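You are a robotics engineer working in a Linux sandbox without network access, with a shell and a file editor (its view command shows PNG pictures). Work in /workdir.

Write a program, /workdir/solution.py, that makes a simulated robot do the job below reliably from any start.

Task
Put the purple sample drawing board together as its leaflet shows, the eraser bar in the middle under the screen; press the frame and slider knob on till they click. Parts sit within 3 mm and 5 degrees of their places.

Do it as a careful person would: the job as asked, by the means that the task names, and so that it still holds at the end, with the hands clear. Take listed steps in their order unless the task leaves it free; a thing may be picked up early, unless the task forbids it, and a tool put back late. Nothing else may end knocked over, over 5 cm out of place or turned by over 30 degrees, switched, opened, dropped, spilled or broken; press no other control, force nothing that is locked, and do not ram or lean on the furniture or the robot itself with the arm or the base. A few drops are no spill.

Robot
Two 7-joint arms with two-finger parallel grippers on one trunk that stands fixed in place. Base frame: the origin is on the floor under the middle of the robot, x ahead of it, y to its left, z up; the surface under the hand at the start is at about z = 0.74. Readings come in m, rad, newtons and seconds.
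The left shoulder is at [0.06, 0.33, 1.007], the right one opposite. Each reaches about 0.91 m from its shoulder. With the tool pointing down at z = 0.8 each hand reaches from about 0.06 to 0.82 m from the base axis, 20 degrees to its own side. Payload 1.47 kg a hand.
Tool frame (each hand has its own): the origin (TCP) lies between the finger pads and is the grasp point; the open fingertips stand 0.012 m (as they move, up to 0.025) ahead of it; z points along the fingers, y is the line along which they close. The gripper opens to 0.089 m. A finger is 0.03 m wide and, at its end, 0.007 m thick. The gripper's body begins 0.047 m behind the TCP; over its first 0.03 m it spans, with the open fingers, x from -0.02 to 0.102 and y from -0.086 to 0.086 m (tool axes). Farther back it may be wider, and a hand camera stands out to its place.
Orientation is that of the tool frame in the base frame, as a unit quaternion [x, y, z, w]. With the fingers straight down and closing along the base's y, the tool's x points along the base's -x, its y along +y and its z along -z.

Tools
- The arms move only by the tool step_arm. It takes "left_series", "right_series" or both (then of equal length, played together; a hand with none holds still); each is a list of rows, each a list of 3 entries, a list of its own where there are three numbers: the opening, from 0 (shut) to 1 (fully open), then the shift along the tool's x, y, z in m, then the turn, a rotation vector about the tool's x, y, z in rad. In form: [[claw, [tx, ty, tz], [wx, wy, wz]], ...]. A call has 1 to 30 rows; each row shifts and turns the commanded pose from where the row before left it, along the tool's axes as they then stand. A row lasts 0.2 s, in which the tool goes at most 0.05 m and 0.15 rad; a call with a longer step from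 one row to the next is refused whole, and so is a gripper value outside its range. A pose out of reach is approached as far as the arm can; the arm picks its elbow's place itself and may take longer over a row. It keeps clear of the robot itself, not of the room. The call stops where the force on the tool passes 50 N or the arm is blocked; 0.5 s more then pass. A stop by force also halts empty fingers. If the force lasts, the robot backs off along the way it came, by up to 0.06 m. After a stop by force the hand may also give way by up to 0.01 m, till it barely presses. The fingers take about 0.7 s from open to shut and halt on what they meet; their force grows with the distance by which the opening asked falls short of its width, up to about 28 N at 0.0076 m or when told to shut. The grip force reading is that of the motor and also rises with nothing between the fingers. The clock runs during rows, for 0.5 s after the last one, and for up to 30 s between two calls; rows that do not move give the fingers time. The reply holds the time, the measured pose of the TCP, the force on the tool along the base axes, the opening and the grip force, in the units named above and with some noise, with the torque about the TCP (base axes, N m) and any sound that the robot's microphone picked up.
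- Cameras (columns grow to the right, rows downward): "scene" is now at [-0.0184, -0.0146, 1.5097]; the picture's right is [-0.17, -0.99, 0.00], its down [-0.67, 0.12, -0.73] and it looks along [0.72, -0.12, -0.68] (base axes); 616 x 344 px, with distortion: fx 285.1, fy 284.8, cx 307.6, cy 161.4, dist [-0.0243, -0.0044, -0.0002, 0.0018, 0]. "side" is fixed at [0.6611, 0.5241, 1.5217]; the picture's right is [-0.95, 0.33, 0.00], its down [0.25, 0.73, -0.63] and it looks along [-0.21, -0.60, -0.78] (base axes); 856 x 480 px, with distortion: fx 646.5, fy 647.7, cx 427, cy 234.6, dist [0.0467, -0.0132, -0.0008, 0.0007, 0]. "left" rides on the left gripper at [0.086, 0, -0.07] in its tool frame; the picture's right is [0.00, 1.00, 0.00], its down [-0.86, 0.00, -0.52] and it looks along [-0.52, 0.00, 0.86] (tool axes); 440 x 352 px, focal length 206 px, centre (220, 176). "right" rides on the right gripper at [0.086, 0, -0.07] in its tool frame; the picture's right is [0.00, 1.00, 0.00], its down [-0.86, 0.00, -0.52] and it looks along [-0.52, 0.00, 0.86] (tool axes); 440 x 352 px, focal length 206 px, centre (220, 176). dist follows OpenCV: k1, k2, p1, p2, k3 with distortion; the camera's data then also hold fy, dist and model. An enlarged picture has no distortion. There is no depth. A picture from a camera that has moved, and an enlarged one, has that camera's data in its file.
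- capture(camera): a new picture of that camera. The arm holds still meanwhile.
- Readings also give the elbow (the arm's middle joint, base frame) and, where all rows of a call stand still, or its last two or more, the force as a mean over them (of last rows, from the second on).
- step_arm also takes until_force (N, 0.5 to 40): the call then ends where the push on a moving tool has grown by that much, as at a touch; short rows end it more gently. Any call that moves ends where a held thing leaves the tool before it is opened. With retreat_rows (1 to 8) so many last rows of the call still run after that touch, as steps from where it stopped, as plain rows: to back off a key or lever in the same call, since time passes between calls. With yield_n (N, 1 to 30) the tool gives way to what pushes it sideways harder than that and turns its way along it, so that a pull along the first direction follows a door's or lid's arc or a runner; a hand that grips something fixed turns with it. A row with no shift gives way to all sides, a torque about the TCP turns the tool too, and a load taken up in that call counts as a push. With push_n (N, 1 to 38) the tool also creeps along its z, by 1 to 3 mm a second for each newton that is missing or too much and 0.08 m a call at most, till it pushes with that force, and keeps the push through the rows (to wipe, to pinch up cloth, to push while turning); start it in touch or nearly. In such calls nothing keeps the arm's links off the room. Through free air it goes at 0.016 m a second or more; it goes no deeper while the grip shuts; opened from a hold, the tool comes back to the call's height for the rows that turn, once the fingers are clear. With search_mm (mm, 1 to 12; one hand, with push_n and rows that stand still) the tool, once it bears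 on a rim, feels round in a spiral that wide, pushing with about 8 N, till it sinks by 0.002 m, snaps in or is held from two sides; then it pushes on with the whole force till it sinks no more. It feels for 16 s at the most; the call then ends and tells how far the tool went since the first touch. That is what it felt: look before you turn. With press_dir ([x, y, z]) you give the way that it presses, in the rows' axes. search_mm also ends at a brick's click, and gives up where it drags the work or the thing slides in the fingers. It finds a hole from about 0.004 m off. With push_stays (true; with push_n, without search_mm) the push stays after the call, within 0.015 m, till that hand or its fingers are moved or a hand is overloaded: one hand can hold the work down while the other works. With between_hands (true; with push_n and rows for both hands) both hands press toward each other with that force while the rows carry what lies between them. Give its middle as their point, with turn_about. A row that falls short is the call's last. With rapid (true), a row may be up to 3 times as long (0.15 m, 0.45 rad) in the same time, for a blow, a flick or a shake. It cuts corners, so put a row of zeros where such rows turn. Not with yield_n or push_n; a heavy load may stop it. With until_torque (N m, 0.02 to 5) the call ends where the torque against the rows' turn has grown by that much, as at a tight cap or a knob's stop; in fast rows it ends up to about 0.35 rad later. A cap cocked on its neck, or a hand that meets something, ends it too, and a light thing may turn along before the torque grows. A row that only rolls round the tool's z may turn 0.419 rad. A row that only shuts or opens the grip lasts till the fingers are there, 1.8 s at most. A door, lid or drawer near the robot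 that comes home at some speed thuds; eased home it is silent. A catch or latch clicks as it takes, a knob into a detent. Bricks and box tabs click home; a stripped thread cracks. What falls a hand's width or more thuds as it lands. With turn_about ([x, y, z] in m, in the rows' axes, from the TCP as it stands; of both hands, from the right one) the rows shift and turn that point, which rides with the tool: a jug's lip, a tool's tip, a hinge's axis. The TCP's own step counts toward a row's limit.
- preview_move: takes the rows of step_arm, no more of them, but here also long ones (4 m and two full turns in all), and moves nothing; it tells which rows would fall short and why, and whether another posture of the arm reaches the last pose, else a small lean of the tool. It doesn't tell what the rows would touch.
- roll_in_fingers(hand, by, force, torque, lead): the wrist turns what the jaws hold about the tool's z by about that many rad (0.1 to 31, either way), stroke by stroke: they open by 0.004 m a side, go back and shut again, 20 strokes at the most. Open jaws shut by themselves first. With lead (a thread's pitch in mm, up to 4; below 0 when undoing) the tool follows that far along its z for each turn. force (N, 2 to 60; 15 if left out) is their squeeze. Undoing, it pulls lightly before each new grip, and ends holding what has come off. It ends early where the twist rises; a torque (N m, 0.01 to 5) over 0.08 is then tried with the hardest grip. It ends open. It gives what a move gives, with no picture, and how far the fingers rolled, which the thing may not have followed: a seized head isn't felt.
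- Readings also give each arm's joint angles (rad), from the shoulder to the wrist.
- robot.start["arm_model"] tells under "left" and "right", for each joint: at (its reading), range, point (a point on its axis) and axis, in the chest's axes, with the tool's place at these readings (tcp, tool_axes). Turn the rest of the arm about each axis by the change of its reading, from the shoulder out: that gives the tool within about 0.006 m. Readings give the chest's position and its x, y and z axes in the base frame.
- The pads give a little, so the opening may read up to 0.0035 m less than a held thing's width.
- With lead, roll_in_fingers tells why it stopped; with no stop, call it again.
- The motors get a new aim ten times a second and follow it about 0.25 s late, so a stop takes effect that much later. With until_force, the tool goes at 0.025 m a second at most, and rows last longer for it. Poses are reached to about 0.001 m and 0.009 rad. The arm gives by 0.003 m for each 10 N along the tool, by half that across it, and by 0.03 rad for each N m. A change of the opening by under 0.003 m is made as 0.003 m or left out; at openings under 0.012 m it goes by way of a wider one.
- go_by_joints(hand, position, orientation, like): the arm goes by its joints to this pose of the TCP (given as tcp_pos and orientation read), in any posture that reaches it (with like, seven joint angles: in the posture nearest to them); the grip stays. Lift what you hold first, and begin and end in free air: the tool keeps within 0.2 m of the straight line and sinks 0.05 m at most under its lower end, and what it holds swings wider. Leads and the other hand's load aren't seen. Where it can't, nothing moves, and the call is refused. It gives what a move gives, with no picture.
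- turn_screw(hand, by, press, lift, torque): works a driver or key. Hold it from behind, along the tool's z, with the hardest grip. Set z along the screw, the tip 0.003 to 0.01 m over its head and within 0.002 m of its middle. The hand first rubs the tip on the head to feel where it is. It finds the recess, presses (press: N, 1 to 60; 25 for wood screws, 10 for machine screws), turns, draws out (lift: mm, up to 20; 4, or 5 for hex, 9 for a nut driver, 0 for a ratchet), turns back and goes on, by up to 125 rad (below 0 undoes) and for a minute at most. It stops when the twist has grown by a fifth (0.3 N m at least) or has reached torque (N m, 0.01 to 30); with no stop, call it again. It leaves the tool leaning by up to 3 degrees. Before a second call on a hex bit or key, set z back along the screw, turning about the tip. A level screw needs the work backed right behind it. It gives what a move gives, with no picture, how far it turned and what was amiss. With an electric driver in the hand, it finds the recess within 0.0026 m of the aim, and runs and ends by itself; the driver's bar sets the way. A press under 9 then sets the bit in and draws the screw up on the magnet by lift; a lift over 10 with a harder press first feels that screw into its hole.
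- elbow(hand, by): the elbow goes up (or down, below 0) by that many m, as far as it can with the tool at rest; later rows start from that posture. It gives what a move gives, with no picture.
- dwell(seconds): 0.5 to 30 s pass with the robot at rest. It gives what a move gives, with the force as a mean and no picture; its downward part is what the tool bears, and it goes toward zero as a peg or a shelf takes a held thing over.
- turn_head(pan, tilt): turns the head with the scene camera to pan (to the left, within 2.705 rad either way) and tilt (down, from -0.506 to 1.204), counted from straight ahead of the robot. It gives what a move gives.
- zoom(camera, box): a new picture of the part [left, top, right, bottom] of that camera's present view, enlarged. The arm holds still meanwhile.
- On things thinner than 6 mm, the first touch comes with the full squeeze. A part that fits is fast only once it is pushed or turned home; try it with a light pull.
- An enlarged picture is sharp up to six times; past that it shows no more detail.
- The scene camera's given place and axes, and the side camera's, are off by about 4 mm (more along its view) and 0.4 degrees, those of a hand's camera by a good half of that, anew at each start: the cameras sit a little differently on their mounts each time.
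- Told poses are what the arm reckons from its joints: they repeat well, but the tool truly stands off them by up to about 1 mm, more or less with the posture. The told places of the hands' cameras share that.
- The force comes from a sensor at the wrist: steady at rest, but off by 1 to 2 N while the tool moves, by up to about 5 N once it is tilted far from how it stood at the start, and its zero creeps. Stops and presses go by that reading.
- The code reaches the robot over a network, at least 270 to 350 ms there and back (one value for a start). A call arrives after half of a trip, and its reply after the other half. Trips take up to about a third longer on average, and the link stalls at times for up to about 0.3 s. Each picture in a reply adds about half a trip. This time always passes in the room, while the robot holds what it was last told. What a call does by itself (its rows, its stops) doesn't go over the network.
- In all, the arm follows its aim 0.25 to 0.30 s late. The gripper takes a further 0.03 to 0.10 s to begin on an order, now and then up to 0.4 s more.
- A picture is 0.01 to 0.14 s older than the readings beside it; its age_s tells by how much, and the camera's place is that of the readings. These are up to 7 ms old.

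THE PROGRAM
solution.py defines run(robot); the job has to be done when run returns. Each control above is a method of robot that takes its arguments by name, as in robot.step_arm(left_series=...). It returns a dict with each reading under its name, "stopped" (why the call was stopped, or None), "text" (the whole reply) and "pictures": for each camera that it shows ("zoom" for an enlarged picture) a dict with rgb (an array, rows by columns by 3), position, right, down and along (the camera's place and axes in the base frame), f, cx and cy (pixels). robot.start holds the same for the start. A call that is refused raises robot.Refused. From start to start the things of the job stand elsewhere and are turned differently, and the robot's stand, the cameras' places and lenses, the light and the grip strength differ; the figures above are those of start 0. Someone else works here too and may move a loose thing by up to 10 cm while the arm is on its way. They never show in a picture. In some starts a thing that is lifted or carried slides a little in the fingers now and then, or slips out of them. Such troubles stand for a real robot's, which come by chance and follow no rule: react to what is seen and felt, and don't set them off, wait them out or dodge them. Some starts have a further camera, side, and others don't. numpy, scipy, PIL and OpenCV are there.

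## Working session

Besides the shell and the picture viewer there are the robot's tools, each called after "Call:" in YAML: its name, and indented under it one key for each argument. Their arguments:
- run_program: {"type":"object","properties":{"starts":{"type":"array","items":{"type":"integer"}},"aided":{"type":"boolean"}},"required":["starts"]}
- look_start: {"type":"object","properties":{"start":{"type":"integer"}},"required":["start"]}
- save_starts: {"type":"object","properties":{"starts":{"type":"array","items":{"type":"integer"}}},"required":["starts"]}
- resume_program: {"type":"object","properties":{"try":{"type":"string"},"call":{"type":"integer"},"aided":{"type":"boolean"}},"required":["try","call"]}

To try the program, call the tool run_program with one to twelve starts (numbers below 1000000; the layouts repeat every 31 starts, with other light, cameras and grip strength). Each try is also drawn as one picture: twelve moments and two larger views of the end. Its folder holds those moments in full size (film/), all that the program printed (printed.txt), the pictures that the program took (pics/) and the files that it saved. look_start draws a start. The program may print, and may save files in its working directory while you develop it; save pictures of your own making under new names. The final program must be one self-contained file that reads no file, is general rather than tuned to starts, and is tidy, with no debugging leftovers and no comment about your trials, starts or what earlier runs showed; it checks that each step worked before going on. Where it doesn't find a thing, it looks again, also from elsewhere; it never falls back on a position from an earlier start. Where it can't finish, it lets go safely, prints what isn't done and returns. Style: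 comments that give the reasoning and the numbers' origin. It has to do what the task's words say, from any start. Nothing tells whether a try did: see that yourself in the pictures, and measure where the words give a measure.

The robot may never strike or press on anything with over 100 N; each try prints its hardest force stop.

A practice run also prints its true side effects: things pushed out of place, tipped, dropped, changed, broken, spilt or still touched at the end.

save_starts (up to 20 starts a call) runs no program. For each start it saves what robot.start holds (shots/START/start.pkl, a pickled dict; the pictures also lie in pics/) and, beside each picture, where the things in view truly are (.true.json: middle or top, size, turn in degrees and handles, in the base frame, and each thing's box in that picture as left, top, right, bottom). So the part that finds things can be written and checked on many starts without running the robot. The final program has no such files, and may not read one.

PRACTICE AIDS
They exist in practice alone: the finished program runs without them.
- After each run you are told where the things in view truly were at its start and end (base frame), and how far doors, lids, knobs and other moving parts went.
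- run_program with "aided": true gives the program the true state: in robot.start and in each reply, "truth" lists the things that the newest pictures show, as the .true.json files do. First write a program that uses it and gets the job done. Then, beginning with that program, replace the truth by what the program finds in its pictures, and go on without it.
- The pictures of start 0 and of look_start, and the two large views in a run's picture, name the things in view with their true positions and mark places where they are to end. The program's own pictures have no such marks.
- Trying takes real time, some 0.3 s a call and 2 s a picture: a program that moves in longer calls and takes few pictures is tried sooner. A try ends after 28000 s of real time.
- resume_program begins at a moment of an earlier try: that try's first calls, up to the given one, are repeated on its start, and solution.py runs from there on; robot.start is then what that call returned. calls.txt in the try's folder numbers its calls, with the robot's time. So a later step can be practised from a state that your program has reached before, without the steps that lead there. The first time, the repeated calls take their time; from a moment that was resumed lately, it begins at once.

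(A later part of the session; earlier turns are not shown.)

```bash
cd /workdir && cat src/a_geom.py src/b_parts.py src/c_vision.py
```

```text
"""Puts the sample drawing board together in the order of its leaflet.

The head camera finds the things by colour and shape. A hand camera then measures each part by
fitting a model's edges to its pictures: on the table, in the fingers over its place, and once
more when it sits. A step that goes wrong is begun again from a new survey of the table.
"""

import collections
import itertools

import cv2
import numpy as np
from scipy.spatial import ConvexHull
from scipy.spatial.transform import Rotation

MM = 1e-3
DEG = np.pi / 180
UP = np.array([0.0, 0.0, 1.0])
TABLE = 0.74  # height of the table top, from the robot's description


class Trouble(Exception):
    """Something was not as expected, so the step has to be begun again."""


# ---------------------------------------------------------------------------------------------
# Poses (4 x 4 matrices)
# ---------------------------------------------------------------------------------------------

def turn(vector):
    return cv2.Rodrigues(np.asarray(vector, float))[0]


def turn_vector(R):
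    return Rotation.from_matrix(R[:3, :3]).as_rotvec()


def pose(position=(0, 0, 0), R=None, yaw=0.0):
    T = np.eye(4)
    T[:3, :3] = turn(UP * yaw) if R is None else R
    T[:3, 3] = position
    return T


def inverse(T):
    return pose(-T[:3, :3].T @ T[:3, 3], T[:3, :3].T)


def carry(T, points):
    return np.asarray(points, float) @ T[:3, :3].T + T[:3, 3]


def shifted(T, shift):
    return pose(T[:3, 3] + shift, T[:3, :3])


def nudged(T, step):
    """T shifted by step[:3] and turned by step[3:] about its own origin, both in the outer axes."""
    return pose(T[:3, 3] + step[:3], turn(step[3:]) @ T[:3, :3])


def offset(T, reference):
    """The step that nudges reference into T."""
    return np.r_[T[:3, 3] - reference[:3, 3], turn_vector(T[:3, :3] @ reference[:3, :3].T)]


def yaw_of(T):
    return np.arctan2(T[..., 1, 0], T[..., 0, 0])


def tilt_of(T):
    return np.arccos(np.clip(T[2, 2], -1, 1))


def wrap(angle):
    return (angle + np.pi) % (2 * np.pi) - np.pi


def length(vectors):
    return np.linalg.norm(vectors, axis=-1)


def spread(across, up, tilt, yaw):
    """How unsure a pose is: one standard deviation in mm and degrees, as a step for nudged."""
    return np.array([across * MM, across * MM, up * MM, tilt * DEG, tilt * DEG, yaw * DEG])


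# ---------------------------------------------------------------------------------------------
# The things. All figures are in mm and were measured in close-up pictures from several sides.
# ---------------------------------------------------------------------------------------------

def rectangle(x0, x1, y0, y1):
    return np.array([(x0, y0), (x1, y0), (x1, y1), (x0, y1)], float)


def circle(radius, centre=(0, 0), corners=32, phase=0.0):
    a = phase + np.arange(corners) * 2 * np.pi / corners
    return np.column_stack([np.cos(a), np.sin(a)]) * radius + centre


def triangle(inradius, centre=(0, 0)):
    return circle(2 * inradius, centre, 3, np.pi / 2)


def at_height(outline, z):
    return np.column_stack([outline, np.full(len(outline), z)])


def prism(outline, z0, z1):
    return np.vstack([at_height(outline, z0), at_height(outline, z1)])


def lathe(profile, centre=(0, 0)):
    return np.vstack([at_height(circle(r, centre), z) for r, z in profile])


def rounded(radius, z0, z1, fillet):
    """The profile of a cylinder whose upper edge is rounded."""
    return [(radius, z0)] + [(radius - fillet * (1 - np.cos(a)), z1 - fillet * (1 - np.sin(a)))
                             for a in np.linspace(0, np.pi / 2, 5)]


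def loop(outline, z):
    points = at_height(outline, z)
    return np.stack([points, np.roll(points, -1, 0)], 1)


def faces_of(solid):
    """Rows (n, d) of a convex solid: inside it n . p + d < 0 for all of them."""
    return np.unique(ConvexHull(solid).equations.round(7), axis=0)


class Part:
    """A thing as a few convex solids, with what the cameras need to know about it.

    tinted: the solids that show its colour. posts: others whose rim can be seen. marks: sharp or
    printed edges on its top. turns: how many turns about z leave it looking the same. tilts:
    at which it looks like this, in degrees. underside: how it looks at greater ones.
    """

    def __init__(self, name, colour, solids, tinted=None, posts=(), marks=(), turns=1,
                 tilts=(0, 180), underside=None):
        self.name, self.colour, self.turns, self.tilts = name, colour, turns, tilts
        self.looks = [self, underside] if underside else [self]
        self.solids = [s * MM for s in solids]
        self.tinted = [s * MM for s in tinted or solids]
        self.posts = [s * MM for s in posts]
        self.marks = np.concatenate([np.zeros((0, 2, 3)), *marks]) * MM
        self.faces = [faces_of(s) for s in self.solids]
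        self.patch, self.corners = np.vstack(self.tinted), np.vstack(self.solids)
        low, high = self.corners.min(0), self.corners.max(0)
        self.hull_points = np.vstack([self.corners, *(np.linspace(s, s.mean(0), 4).reshape(-1, 3) for s in self.solids)])
        self.middle = (low + high) / 2
        self.radius = length(self.corners - self.middle).max()

    def look_at(self, T):
        return self.looks[-1] if tilt_of(T) > self.tilts[1] * DEG else self

    def twins(self, T):
        return np.array([T @ pose(yaw=2 * np.pi * k / self.turns) for k in range(self.turns)])

    def resting(self, T, height):
        return shifted(T, UP * (height - carry(T, self.corners)[:, 2].min()))


ROUND = 24  # turns of a round thing: every 15 degrees is as good as any angle

# The case: x runs from the stamps' pockets to the stylus slot, y toward the TRY ME sticker.
CASE_TOP = 20
CASE_RIM = np.array([(121.3, 5.8), (116.7, 38.4), (115, 44.6), (112.1, 50.8), (108.4, 56.2),
                     (99.5, 65.1), (95.3, 69.1), (91.4, 71), (87.6, 71.9)])
CASE_RIM = np.vstack([CASE_RIM * signs for signs in ((1, 1), (-1, 1), (1, -1), (-1, -1))])
CASE_BODY = np.vstack([prism(CASE_RIM, 0, 17.9), at_height(CASE_RIM * (0.995, 0.991), 19.4),
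                       at_height(CASE_RIM * (0.983, 0.971), CASE_TOP)])
OPENING = np.array([(52.9, -57.9), (52.9, -21.4), (59.4, -21.4), (59.4, 37.4), (14.9, 37.4),
                    (14.9, 52.9)])
OPENING = np.vstack([OPENING, OPENING[::-1] * (-1, 1)])
POCKETS = [triangle(8.9, (-96, 33)), rectangle(-107.4, -84.6, -12.4, 10.4),
           circle(12.4, (-96, -36)), rectangle(89.1, 102.9, -48.9, 46.9)]
PEG_HOLES = [circle(4.75, (x, y), 8, np.pi / 8) for x in (-67, 67) for y in (-30, 46)]
HOLLOWS = ([(OPENING, 12), (rectangle(-14.9, 14.9, 30, 52.9), 9.2),
            (rectangle(-52.9, 52.9, -57.9, 31.9), 5.2)] + [*zip(POCKETS, (13, 13, 13, 14.5))])
CASE = Part("case", "purple", [CASE_BODY],
            marks=[loop(o, CASE_TOP) for o in [OPENING] + POCKETS + PEG_HOLES]
            + [loop(rectangle(-20.1, 20.1, 56.9, 68.1), 20.2)])

STRIPE = rectangle(-3.85, 3.85, -18.85, 34.95)
ERASER_TOP = np.array([(12.9, -44.5), (12.9, -39), (6, -39), (6, 39), (12.9, 39), (12.9, 44.5)])
ERASER_TOP = np.vstack([ERASER_TOP, ERASER_TOP[::-1] * (-1, 1)])
ERASER_PEG = [lathe([(5.3, 5.6), (5.3, 16)], (0, -39)),
              lathe([(3.5, 16), (3.5, 23), (2.5, 24)], (0, -39))]
ERASER_PLAN = [rectangle(-6, 6, -44.5, 44.5), rectangle(-12.9, 12.9, 39, 44.5), rectangle(-12.9, 12.9, -44.5, -39)]
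ERASER_BODY = [prism(outline, 0, 5.6) for outline in ERASER_PLAN] + ERASER_PEG
FALLEN_ERASER = Part("eraser bar", "white", ERASER_BODY, tilts=(70, 180))
ERASER = Part("eraser bar", "black", ERASER_BODY, [at_height(STRIPE, 5.7)], ERASER_PEG,
              [loop(ERASER_TOP, 5.6)], tilts=(0, 70), underside=FALLEN_ERASER)

FACE = rectangle(-56.68, 56.68, -26.63, 26.63)
SCREEN = Part("screen", "white", [prism(rectangle(-59, 59, -29, 29), 0, 7)],
              [at_height(FACE, 7.3)], marks=[loop(rectangle(-59, 59, -29, 29), 7)], turns=2, tilts=(0, 70))


def stamp(name, colour, shape, turns):
    """A black printing face, a coloured base and a round handle, on which it can't stand."""
    coloured = [prism(shape, 1.8, 9), lathe(rounded(6.2, 9, 22, 1.3))]
    return Part(name, colour, [prism(shape, 0, 9), coloured[1]], coloured,
                marks=[loop(shape, 9)], turns=turns, tilts=(0, 140))


STAMPS = [stamp("triangle stamp", "blue", triangle(7.45), 3),
          stamp("square stamp", "yellow", rectangle(-10, 10, -10, 10), 4),
          stamp("round stamp", "red", circle(11), ROUND)]

FRAME_WALL = np.vstack([lathe(rounded(7, 8, 16, 1.8), (x, 40)) for x in (-69, 69)]
                       + [prism(rectangle(-76, 76, 25, 40), 8, 14.2),
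                          at_height(rectangle(-74.2, 74.2, 25, 40), 16)])
FRAME_END = np.vstack([prism(rectangle(55, 76, -30, 30), 8, 14.2),
                       at_height(rectangle(55, 74.2, -30, 30), 16)])
FRAME_PLATE = [s * (k, k, 1) for s in (FRAME_WALL, FRAME_END) for k in (1, -1)]
FRAME = Part("frame", "green",
             FRAME_PLATE + [lathe([(3.5, 0), (3.5, 8)], (x, y)) for x in (-67, 67) for y in (-38, 38)],
             FRAME_PLATE, marks=[loop(rectangle(-55, 55, -25, 25), 16)], turns=2)

KNOB = Part("knob", "orange",
            [lathe([(9.8, 0), (10.55, 0.8), (10.55, 10.8), (10.27, 12.45), (9.42, 13.9), (8.68, 14.6),
                    (7.5, 14.8)])],
            marks=[loop(circle(7.48), 14.8), loop(circle(6.95), 14.6)], turns=ROUND)

# The stylus lies along x with its origin on its axis and its tip at -x.
STYLUS = Part("stylus", "pink",
              [lathe([(4.5, 46), (5.5, 45), (5.5, -31.6), (2, -43), (1, -46)])[:, [2, 0, 1]]], tilts=(0, 40))

PARTS = [ERASER, SCREEN, *STAMPS, FRAME, KNOB, STYLUS]  # in the leaflet's order


# ---------------------------------------------------------------------------------------------
# Pictures
# ---------------------------------------------------------------------------------------------

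# Hue (degrees), saturation and brightness, once the picture is divided by the table's grey.
# Each range lies round the colour as measured and ends short of its neighbour's.
COLOURS = {"red": ((-12, 9), (0.4, 1), (0.3, 9)), "orange": ((11, 27), (0.58, 1), (0.45, 9)),
           "yellow": ((37, 60), (0.5, 1), (0.4, 9)), "green": ((66, 115), (0.35, 1), (0.3, 9)),
           "blue": ((205, 238), (0.33, 1), (0.3, 9)), "purple": ((250, 288), (0.27, 1), (0.1, 9)),
           "pink": ((315, 345), (0.42, 1), (0.3, 9)), "wood": ((17, 42), (0.17, 0.58), (0.3, 9)),
           "black": ((0, 360), (0, 0.45), (0, 0.52)), "white": ((0, 360), (0, 0.2), (1.2, 9))}


def lights(colour):
    """Black and white are told by brightness alone, of which an arm's shadow takes up to a third."""
    return (1, 0.85, 0.7) if colour in ("black", "white") else (1,)


def disc(radius):
    return cv2.getStructuringElement(cv2.MORPH_ELLIPSE, (2 * int(radius) + 1,) * 2)


def grown(image, radius):
    return cv2.dilate(image.view(np.uint8) if image.dtype == bool else image, disc(radius))


class View:
    """An undistorted picture, divided by the table's grey, and the camera's pose."""

    def __init__(self, rgb, camera, f, centre):
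        self.rgb, self.camera, self.f, self.centre = rgb, camera, f, centre
        self.size = np.array(rgb.shape[1::-1])
        self.hsv = cv2.cvtColor(rgb, cv2.COLOR_RGB2HSV)
        self.sway = 0.25 * MM  # by this much a hand camera's told place errs from posture to posture
        self.in_front = []  # (pose, faces) of solids that may hide something, such as fingers
        self.untinted = 0.1  # the worth of an outline at which the part's colour does not end

    @staticmethod
    def of(picture, grey=1.0, mount=np.eye(4)):
        axes = np.column_stack([picture[k] for k in ("right", "down", "along")])
        camera = pose(picture["position"], Rotation.from_matrix(axes).as_matrix()) @ mount
        rgb = cv2.GaussianBlur((picture["rgb"] / grey).astype(np.float32), (0, 0), 0.7)
        return View(rgb, camera, picture["f"], np.array([picture["cx"], picture["cy"]]) - 0.5)

    def project(self, points, camera=None):
        p = carry(inverse(self.camera if camera is None else camera), points)
        return self.centre + self.f * p[..., :2] / np.maximum(p[..., 2:], MM)

    def ray(self, uv):
        return self.camera[:3, :3] @ np.r_[(uv - self.centre) / self.f, 1]

    def on_level(self, uv, z):
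        ray = self.ray(uv)
        return self.camera[:3, 3] + ray * (z - self.camera[2, 3]) / ray[2]

    def pixels(self, size, point):
        """How many pixels something of this size spans at that point."""
        return self.f * size / length(point - self.camera[:3, 3])

    def shows(self, uv, margin=0):
        return ((uv >= margin) & (uv <= self.size - 1 - margin)).all(-1)

    def mask(self, colour, light=1.0):
        (h0, h1), (s0, s1), (v0, v1) = COLOURS[colour]
        h, s, v = cv2.split(self.hsv)
        return ((h - h0) % 360 <= h1 - h0) & (s >= s0) & (s <= s1) & (v >= v0 * light) & (v <= v1 * light)

    def tint(self, colour):
        """A picture that falls by 1 or more where the colour ends."""
        h, s, v = cv2.split(self.hsv)
        if colour in ("white", "black"):
            return v * (4 if colour == "white" else -2)
        h0, h1 = COLOURS[colour][0]  # sides seen at a glancing angle keep their hue but look pale
        return np.clip(s / 0.3, 0, 1) * ((h - h0 + 4) % 360 <= h1 - h0 + 8)

    def cover(self, solids, T=np.eye(4)):
        mask = np.zeros(self.rgb.shape[:2], np.uint8)
        for solid in solids:
            uv = np.clip(self.project(carry(T, solid)), -2e4, 2e4)
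            cv2.fillConvexPoly(mask, cv2.convexHull(np.round(uv * 16).astype(np.int32)), 1, shift=4)
        return mask.view(bool)


def sample(image, uv):
    uv = uv.astype(np.float32)
    return cv2.remap(image, uv[..., 0], uv[..., 1], cv2.INTER_LINEAR, borderMode=cv2.BORDER_REPLICATE)
```

```bash
cd /workdir && cat src/d_fit.py
```

```text
# ---------------------------------------------------------------------------------------------
# Finding a part roughly, by the shape of its colour
# ---------------------------------------------------------------------------------------------

def blobs(view, colour, light):
    """The convex outlines of all spots of one colour. Specks are dropped, thin gaps closed."""
    mask = cv2.morphologyEx(view.mask(colour, light).view(np.uint8), cv2.MORPH_OPEN, np.ones((2, 2)))
    mask = cv2.morphologyEx(mask, cv2.MORPH_CLOSE, disc(1))
    contours = cv2.findContours(mask, cv2.RETR_LIST, cv2.CHAIN_APPROX_SIMPLE)[0]
    # Outer contours run the other way round than those of holes. They pass through the middles
    # of the rim's pixels, and the even-sized opening moves the spot by one pixel.
    pixel = rectangle(-1.5, -0.5, -1.5, -0.5)
    return [cv2.convexHull((c + pixel).reshape(-1, 2).astype(np.float32))[:, 0]
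            for c in contours if cv2.contourArea(c, oriented=True) < -15]


def centroid(polygon):
    m = cv2.moments(polygon)
    return np.array([m["m10"], m["m01"]]) / m["m00"] if m["m00"] else polygon.mean(0)


def overlap(a, b):
    return cv2.intersectConvexConvex(a, b)[0]


def plausible(view, part, spot, point, light):
    """Whether the spot is about as large as the part would look at that point."""
    area = cv2.contourArea(spot)
    shape = view.project(carry(pose(point), part.patch)).astype(np.float32)
    if not 0.35 < area / cv2.contourArea(cv2.convexHull(shape)) < 2:
        return False
    if part is not ERASER:
        return True
    around = np.zeros(view.rgb.shape[:2], np.uint8)  # shadows are black too, but lie on nothing white
    cv2.fillConvexPoly(around, np.int32(2 * spot - centroid(spot)), 1)
    return np.sum(view.mask("white", max(light, 0.85)) & around.view(bool)) > 0.15 * area


def blob_near(view, part, point, light=1):
    """The spot of the part's colour that best agrees with its lying at about this point."""
    around = circle(view.pixels(part.radius + 18 * MM, point), view.project(point)).astype(np.float32)
    spots = [spot for spot in blobs(view, part.colour, light)
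             if overlap(spot, around) > 0.4 * cv2.contourArea(spot) and plausible(view, part, spot, point, light)]
    return max(spots, key=lambda spot: overlap(spot, around), default=None)


LEANING, FALLEN = (14,), (35, 65, 90, 115, 167, 180)  # tilts that are tried, in degrees


def attitudes(part, tilts):
    """Turns of the part, 15 degrees apart about the vertical, for each tilt to eight of its sides."""
    tilts = [tilt for tilt in tilts if part.tilts[0] <= tilt <= part.tilts[1]]
    period = 360 // part.turns
    return [turn(UP * yaw * DEG) @ turn(np.array([np.cos(side * DEG), np.sin(side * DEG), 0]) * tilt * DEG)
            for tilt in tilts for side in range(0, period if tilt % 180 else 1, 45)
            for yaw in range(0, 360 if tilt % 180 else period, 15)]


def match_shape(part, views, spots, turns, floor):
    """Ranks the turns by how well the part's patch then covers one spot in each view.

    Returns (intersection over union, pose). Where the views leave the height open, the part is
    taken to rest at the height floor.
    """
    middles = [centroid(s) for s in spots]
    areas = [cv2.contourArea(s) for s in spots]
    start = views[0].on_level(middles[0], floor + part.middle[2])
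    ranked = []
    for R in turns:
        T = part.resting(pose(start - R @ part.patch.mean(0), R), floor)
        weight, pull, agreement = 0.002 * np.outer(UP, UP), np.zeros(3), []
        for view, spot, middle, area in zip(views, spots, middles, areas):
            shape = cv2.convexHull(view.project(carry(T, part.patch)).astype(np.float32))[:, 0]
            error = middle - centroid(shape)
            common = overlap((shape + error).astype(np.float32), spot)
            agreement.append(common / (area + cv2.contourArea(shape) - common))
            ray = view.ray(middle)
            across = np.eye(3) - np.outer(ray, ray) / (ray @ ray)
            depth = (start - view.camera[:3, 3]) @ view.camera[:3, 2]
            weight = weight + across
            pull += across @ view.camera[:3, :2] @ error * depth / view.f
        ranked.append((np.mean(agreement), shifted(T, np.linalg.solve(weight, pull))))
    return sorted(ranked, key=lambda r: -r[0])


# ---------------------------------------------------------------------------------------------
# Measuring a part exactly, by its edges
# ---------------------------------------------------------------------------------------------

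FAINTEST_EDGE = 0.025  # change of colour per pixel, in table greys: about three times the grain
FLAT_ON_TABLE = np.array([1, 1, 0.1, 0.02, 0.02, 1])  # narrows a spread for what stands on the table
MOUNT_SPREAD = np.array([2.5 * MM, 2.5 * MM, 4 * MM] + [0.25 * DEG] * 3)  # from the robot's description


def behind(points, eye, T, faces, margin):
    """Which points a convex solid, at pose T and thicker by margin, hides from the eye."""
    local = inverse(T)
    start = carry(local, points) @ faces[:, :3].T + faces[:, 3] - margin
    change = carry(local, eye) @ faces[:, :3].T + faces[:, 3] - margin - start
    crossing = -start / np.where(np.abs(change) < 1e-12, 1e-12, change)
    enters = np.where(change < 0, crossing, 0).max(1, initial=0)
    leaves = np.where(change >= 0, crossing, 1).min(1, initial=1)
    return enters < leaves


def rim(solid, T, view, camera):
    """The edges of a convex solid that bound it in the picture, as pairs of corners."""
    uv = view.project(carry(T, solid), camera).astype(np.float32)
    corners = solid[cv2.convexHull(uv, returnPoints=False)[:, 0]]
    return np.stack([corners, np.roll(corners, -1, 0)], 1)


def edge_points(part, T, view, camera, relief):
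    """Points along the edges that the camera sees.

    Returns them in space and in the picture, their normals, and which bound the part's colour.
    """
    groups = [part.tinted, part.posts]
    pieces = [[rim(solid, T, view, camera) for solid in group] for group in groups] + [[part.marks]]
    kinds = np.concatenate([np.full(len(p), kind) for kind, group in enumerate(pieces) for p in group])
    ends = carry(T, np.concatenate(sum(pieces, [])))
    run = np.diff(view.project(ends, camera), axis=1)[:, 0]
    lengths = np.maximum(length(run), 1e-9)
    total = np.cumsum(lengths)
    along = np.arange(0, total[-1], max(4, total[-1] / 1200))
    k = np.searchsorted(total, along)
    points = ends[k, 1] + ((total[k] - along) / lengths[k])[:, None] * (ends[k, 0] - ends[k, 1])
    uv = view.project(points, camera)
    normals = run[k][:, ::-1] * (1, -1) / lengths[k, None]

    seen = view.shows(uv, 5)
    # A solid's rim is no edge where the next solid of its group goes on beyond it.
    column, row = np.clip(np.round(uv + 2.5 * normals).astype(int), 0, view.size - 1).T
    for kind, group in enumerate(groups):
        seen &= ~((kinds[k] == kind) & view.cover(group, view.camera @ inverse(camera) @ T)[row, column])
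    if part is CASE:  # its sides draw in toward the foot, so only their upper edge is sure
        seen &= points[:, 2] > TABLE + 17 * MM
    eye = camera[:3, 3]
    for solid_pose, faces, margin in ([(T, faces, -0.3 * MM) for faces in part.faces]
                                      + [(*solid, 1.5 * MM) for solid in view.in_front]):
        seen[seen] = ~behind(points[seen], eye, solid_pose, faces, margin)
    if relief is not None:
        seen &= ~relief.hides(points, eye)
    return points[seen], uv[seen], normals[seen], kinds[k][seen] == 0


def nearest_edges(view, uv, normals, radius, tint, tinted):
    """How far along each normal the likeliest edge lies, and whether there is one.

    Where tinted, an edge at which the part's tint ends is preferred to shading and shadows.
    """
    steps = np.arange(-radius - 3, radius + 3.01, 0.5)
    places = uv[:, None] + steps[:, None] * normals[:, None]
    sideways = (normals[:, ::-1] * (1.5, -1.5))[:, None]
    profile = sum(sample(view.rgb, places + k * sideways) for k in (-1, 0, 1)) / 3
    slope = length(profile[:, 2:] - profile[:, :-2])
    inside = sample(tint, places)
    ends = np.clip(inside[:, :-10] - inside[:, 10:], 0, 1)
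    before, here, after = slope[:, 3:-5], slope[:, 4:-4], slope[:, 5:-3]
    worth = np.where(tinted[:, None], np.maximum(ends, view.untinted), 1)
    strength = worth * here * ((here >= before) & (here > after))
    steps = steps[5:-5]
    # The square root keeps a strong neighbour from outdoing a fainter edge at the right place.
    best = np.arange(len(uv)), np.argmax(np.sqrt(strength) * np.exp(-(steps / radius) ** 2), 1)
    a, b, c = before[best], here[best], after[best]
    return steps[best[1]] + 0.25 * (a - c) / np.minimum(a - 2 * b + c, -1e-9), strength[best] > FAINTEST_EDGE


def rolled_upright(T):
    """The stylus looks the same however it is rolled, so take its y as level."""
    y = np.cross(UP, T[:3, 0])
    y /= length(y)
    return pose(T[:3, 3], np.column_stack([T[:3, 0], y, np.cross(T[:3, 0], y)]))


def shows_stripe(view, T):
    """Whether the middle of the eraser bar is far darker than its ends: then it is not on its back."""
    points = at_height([(0, -42), (0, 42), (0, -8), (0, 8)], 2.8) * MM
    values = sample(view.hsv[..., 2], view.project(carry(T, points))[None])[0]
    return values[2:].max() < 0.55 * values[:2].max()


class Fit:
    """Moves a part's model from the pose guess until its edges lie on those in the views.

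    unsure: the guess's standard deviations along axes. reach: how far off an edge may begin.
    With calibrate, the camera's seat on the hand is fitted too. The result is the pose T, the
    corrections mount and sways (one for each view), and score: the share of the count visible
    edge points that found an edge.
    """

    def __init__(self, part, guess, views, unsure, reach, relief=None, axes=np.eye(3), calibrate=False):
        part = self.look = part.look_at(guess)
        scale = np.r_[unsure, MOUNT_SPREAD * calibrate, np.repeat([view.sway for view in views], 3) * (len(views) > 1)]
        tints = [view.tint(part.colour) for view in views]
        widest = max(view.pixels(reach, guess[:3, 3]) for view in views)
        radii = np.geomspace(max(widest, 2.5), 2.5, 2 + int(np.log(max(widest / 2.5, 1)) / np.log(1.6)))
        state = np.zeros(len(scale))
        self.T, self.mount, self.sways = guess, np.eye(4), np.zeros((len(views), 3))
        for radius in [*radii, 2.5]:
            rows, self.count = [np.zeros((0, len(scale) + 2))], 0
            for i, view in enumerate(views):
                camera = shifted(view.camera @ self.mount, self.sways[i])
                points, uv, normals, tinted = edge_points(part, self.T, view, camera, relief)
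                self.count += len(points)
                if not len(points):
                    continue
                error, found = nearest_edges(view, uv, normals, radius, tints[i], tinted)
                # How far each point moves along its normal when it moves in space.
                p = carry(inverse(camera), points)
                g = np.column_stack([normals, -(normals * p[:, :2]).sum(1) / p[:, 2]]) * view.f / p[:, 2:]
                outer = g @ camera[:3, :3].T
                slope = np.zeros((len(points), len(scale)))
                slope[:, :12] = np.hstack([outer @ axes, np.cross(points - self.T[:3, 3], outer) @ axes,
                                           -g, -np.cross(p, g)])
                slope[:, 12 + 3 * i:15 + 3 * i] = -outer
                # In a wide search only the edges of the colour can't be taken for one another.
                trust = np.where(tinted | (part is CASE), 1, (2.5 / radius) ** 2)
                rows.append(np.column_stack([error, trust, slope * scale])[found])
            rows = np.vstack(rows)
            error, trust, J = rows[:, 0], rows[:, 1], rows[:, 2:]

            # Least squares in which far edges count ever less. Neighbouring points err alike, so
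            # each is trusted to 1.5 px only, and less while the search is still wide.
            step = np.zeros(len(scale))
            for tolerance in np.array([3, 3, 2, 1.5, 1, 1, 1, 1]) * max(radius / 5, 0.6):
                weight = trust / ((1 + ((error - J @ step) / tolerance) ** 2) * max(1.5, 0.4 * radius)) ** 2
                step = np.linalg.solve(J.T @ (J * weight[:, None]) + np.eye(len(scale)),
                                       J.T @ (weight * error) - state)
            state += step
            change = state * scale
            self.T = nudged(guess, np.r_[axes @ change[:3], axes @ change[3:6]])
            self.mount, self.sways = nudged(np.eye(4), change[6:12]), change[12:].reshape(-1, 3)
            self.score = np.sum(np.abs(error - J @ step) < 1.1) / max(self.count, 1)
        if part is STYLUS:
            self.T = rolled_upright(self.T)
        if part is FALLEN_ERASER and all(shows_stripe(view, self.T) for view in views):
            self.score /= 2


def best_of(fits, handicap=lambda fit: 0):
    """A pose that hides most of the part is easy to fit, so the number of edges found counts too."""
    most = max(fit.count * fit.score for fit in fits)
    return max(fits, key=lambda fit: fit.score * min(fit.count * fit.score / (0.8 * most + 1), 1) - handicap(fit))


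def likeliest(part, fits):
    """The best fit, given that parts seldom fall over and never lie in the table (heights err by 2 mm)."""
    def handicap(fit):
        sunk = TABLE - 2 * MM - carry(fit.T, part.corners)[:, 2].min()
        return max(sunk, 0) / (20 * MM) + 0.06 * (tilt_of(fit.T) > 25 * DEG)
    return best_of(fits, handicap)


def recognise(part, views, guesses, relief):
    """Fits the part from the guesses, and from the turns that best match the spots at the first one."""
    point = carry(guesses[0], part.middle)
    fits = [Fit(part, T, views, spread(2, 2, 3, 3), 3 * MM, relief) for T in guesses]
    fits.append(Fit(part, guesses[0], views, spread(4, 2, 3, 4), 8 * MM, relief))
    for look, tilts, light in itertools.product(part.looks, ((0, *LEANING), FALLEN), lights(part.colour)):
        spots = [blob_near(view, look, point, light) for view in views]
        if any(spot is None for spot in spots):
            continue
        for _, T in match_shape(look, views, spots, attitudes(look, tilts), point[2] - part.middle[2])[:6]:
            fits.append(Fit(part, T, views, spread(3, 4, 10, 8), 4 * MM, relief))
        if likeliest(part, fits).score > 0.85:
            break
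    for _ in range(2):  # shaded sides are missing from the spots, so the height may have begun far off
        best = likeliest(part, fits)
        if best.score < 0.85:
            fits += [Fit(part, T, views, spread(3, 4, 6, 4), reach * MM, relief)
                     for T in (best.T, part.resting(best.T, TABLE)) for reach in (2, 6)]
    return likeliest(part, fits)


def recognise_case(views, guess, relief, calibrate):
    """Fits the case, either way round, to views that show it near the guess. None if they don't."""
    spots = [blob_near(view, CASE, carry(guess, CASE.middle)) for view in views]
    if any(spot is None for spot in spots):
        return None
    turns = [guess[:3, :3] @ turn(UP * a) for a in (0, np.pi)]
    guesses = [pose(np.r_[T[:2, 3], TABLE], yaw=yaw_of(T)) for _, T in match_shape(CASE, views, spots, turns, TABLE)]
    # What has fallen onto the case hides some of its outline. Then fits begin round about, too.
    fits = []
    for x, y, yaw in sorted(itertools.product((0, -12, 12), (0, -12, 12), range(-20, 21, 10)), key=length):
        fits += [Fit(CASE, T @ pose((x * MM, y * MM, 0), yaw=yaw * DEG), views, spread(5, 1, 1, 3) * FLAT_ON_TABLE,
                     7 * MM, relief, calibrate=calibrate) for T in guesses]
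        if max(fit.score for fit in fits) > 0.8:
            break
    return max(fits, key=lambda fit: fit.score)
```

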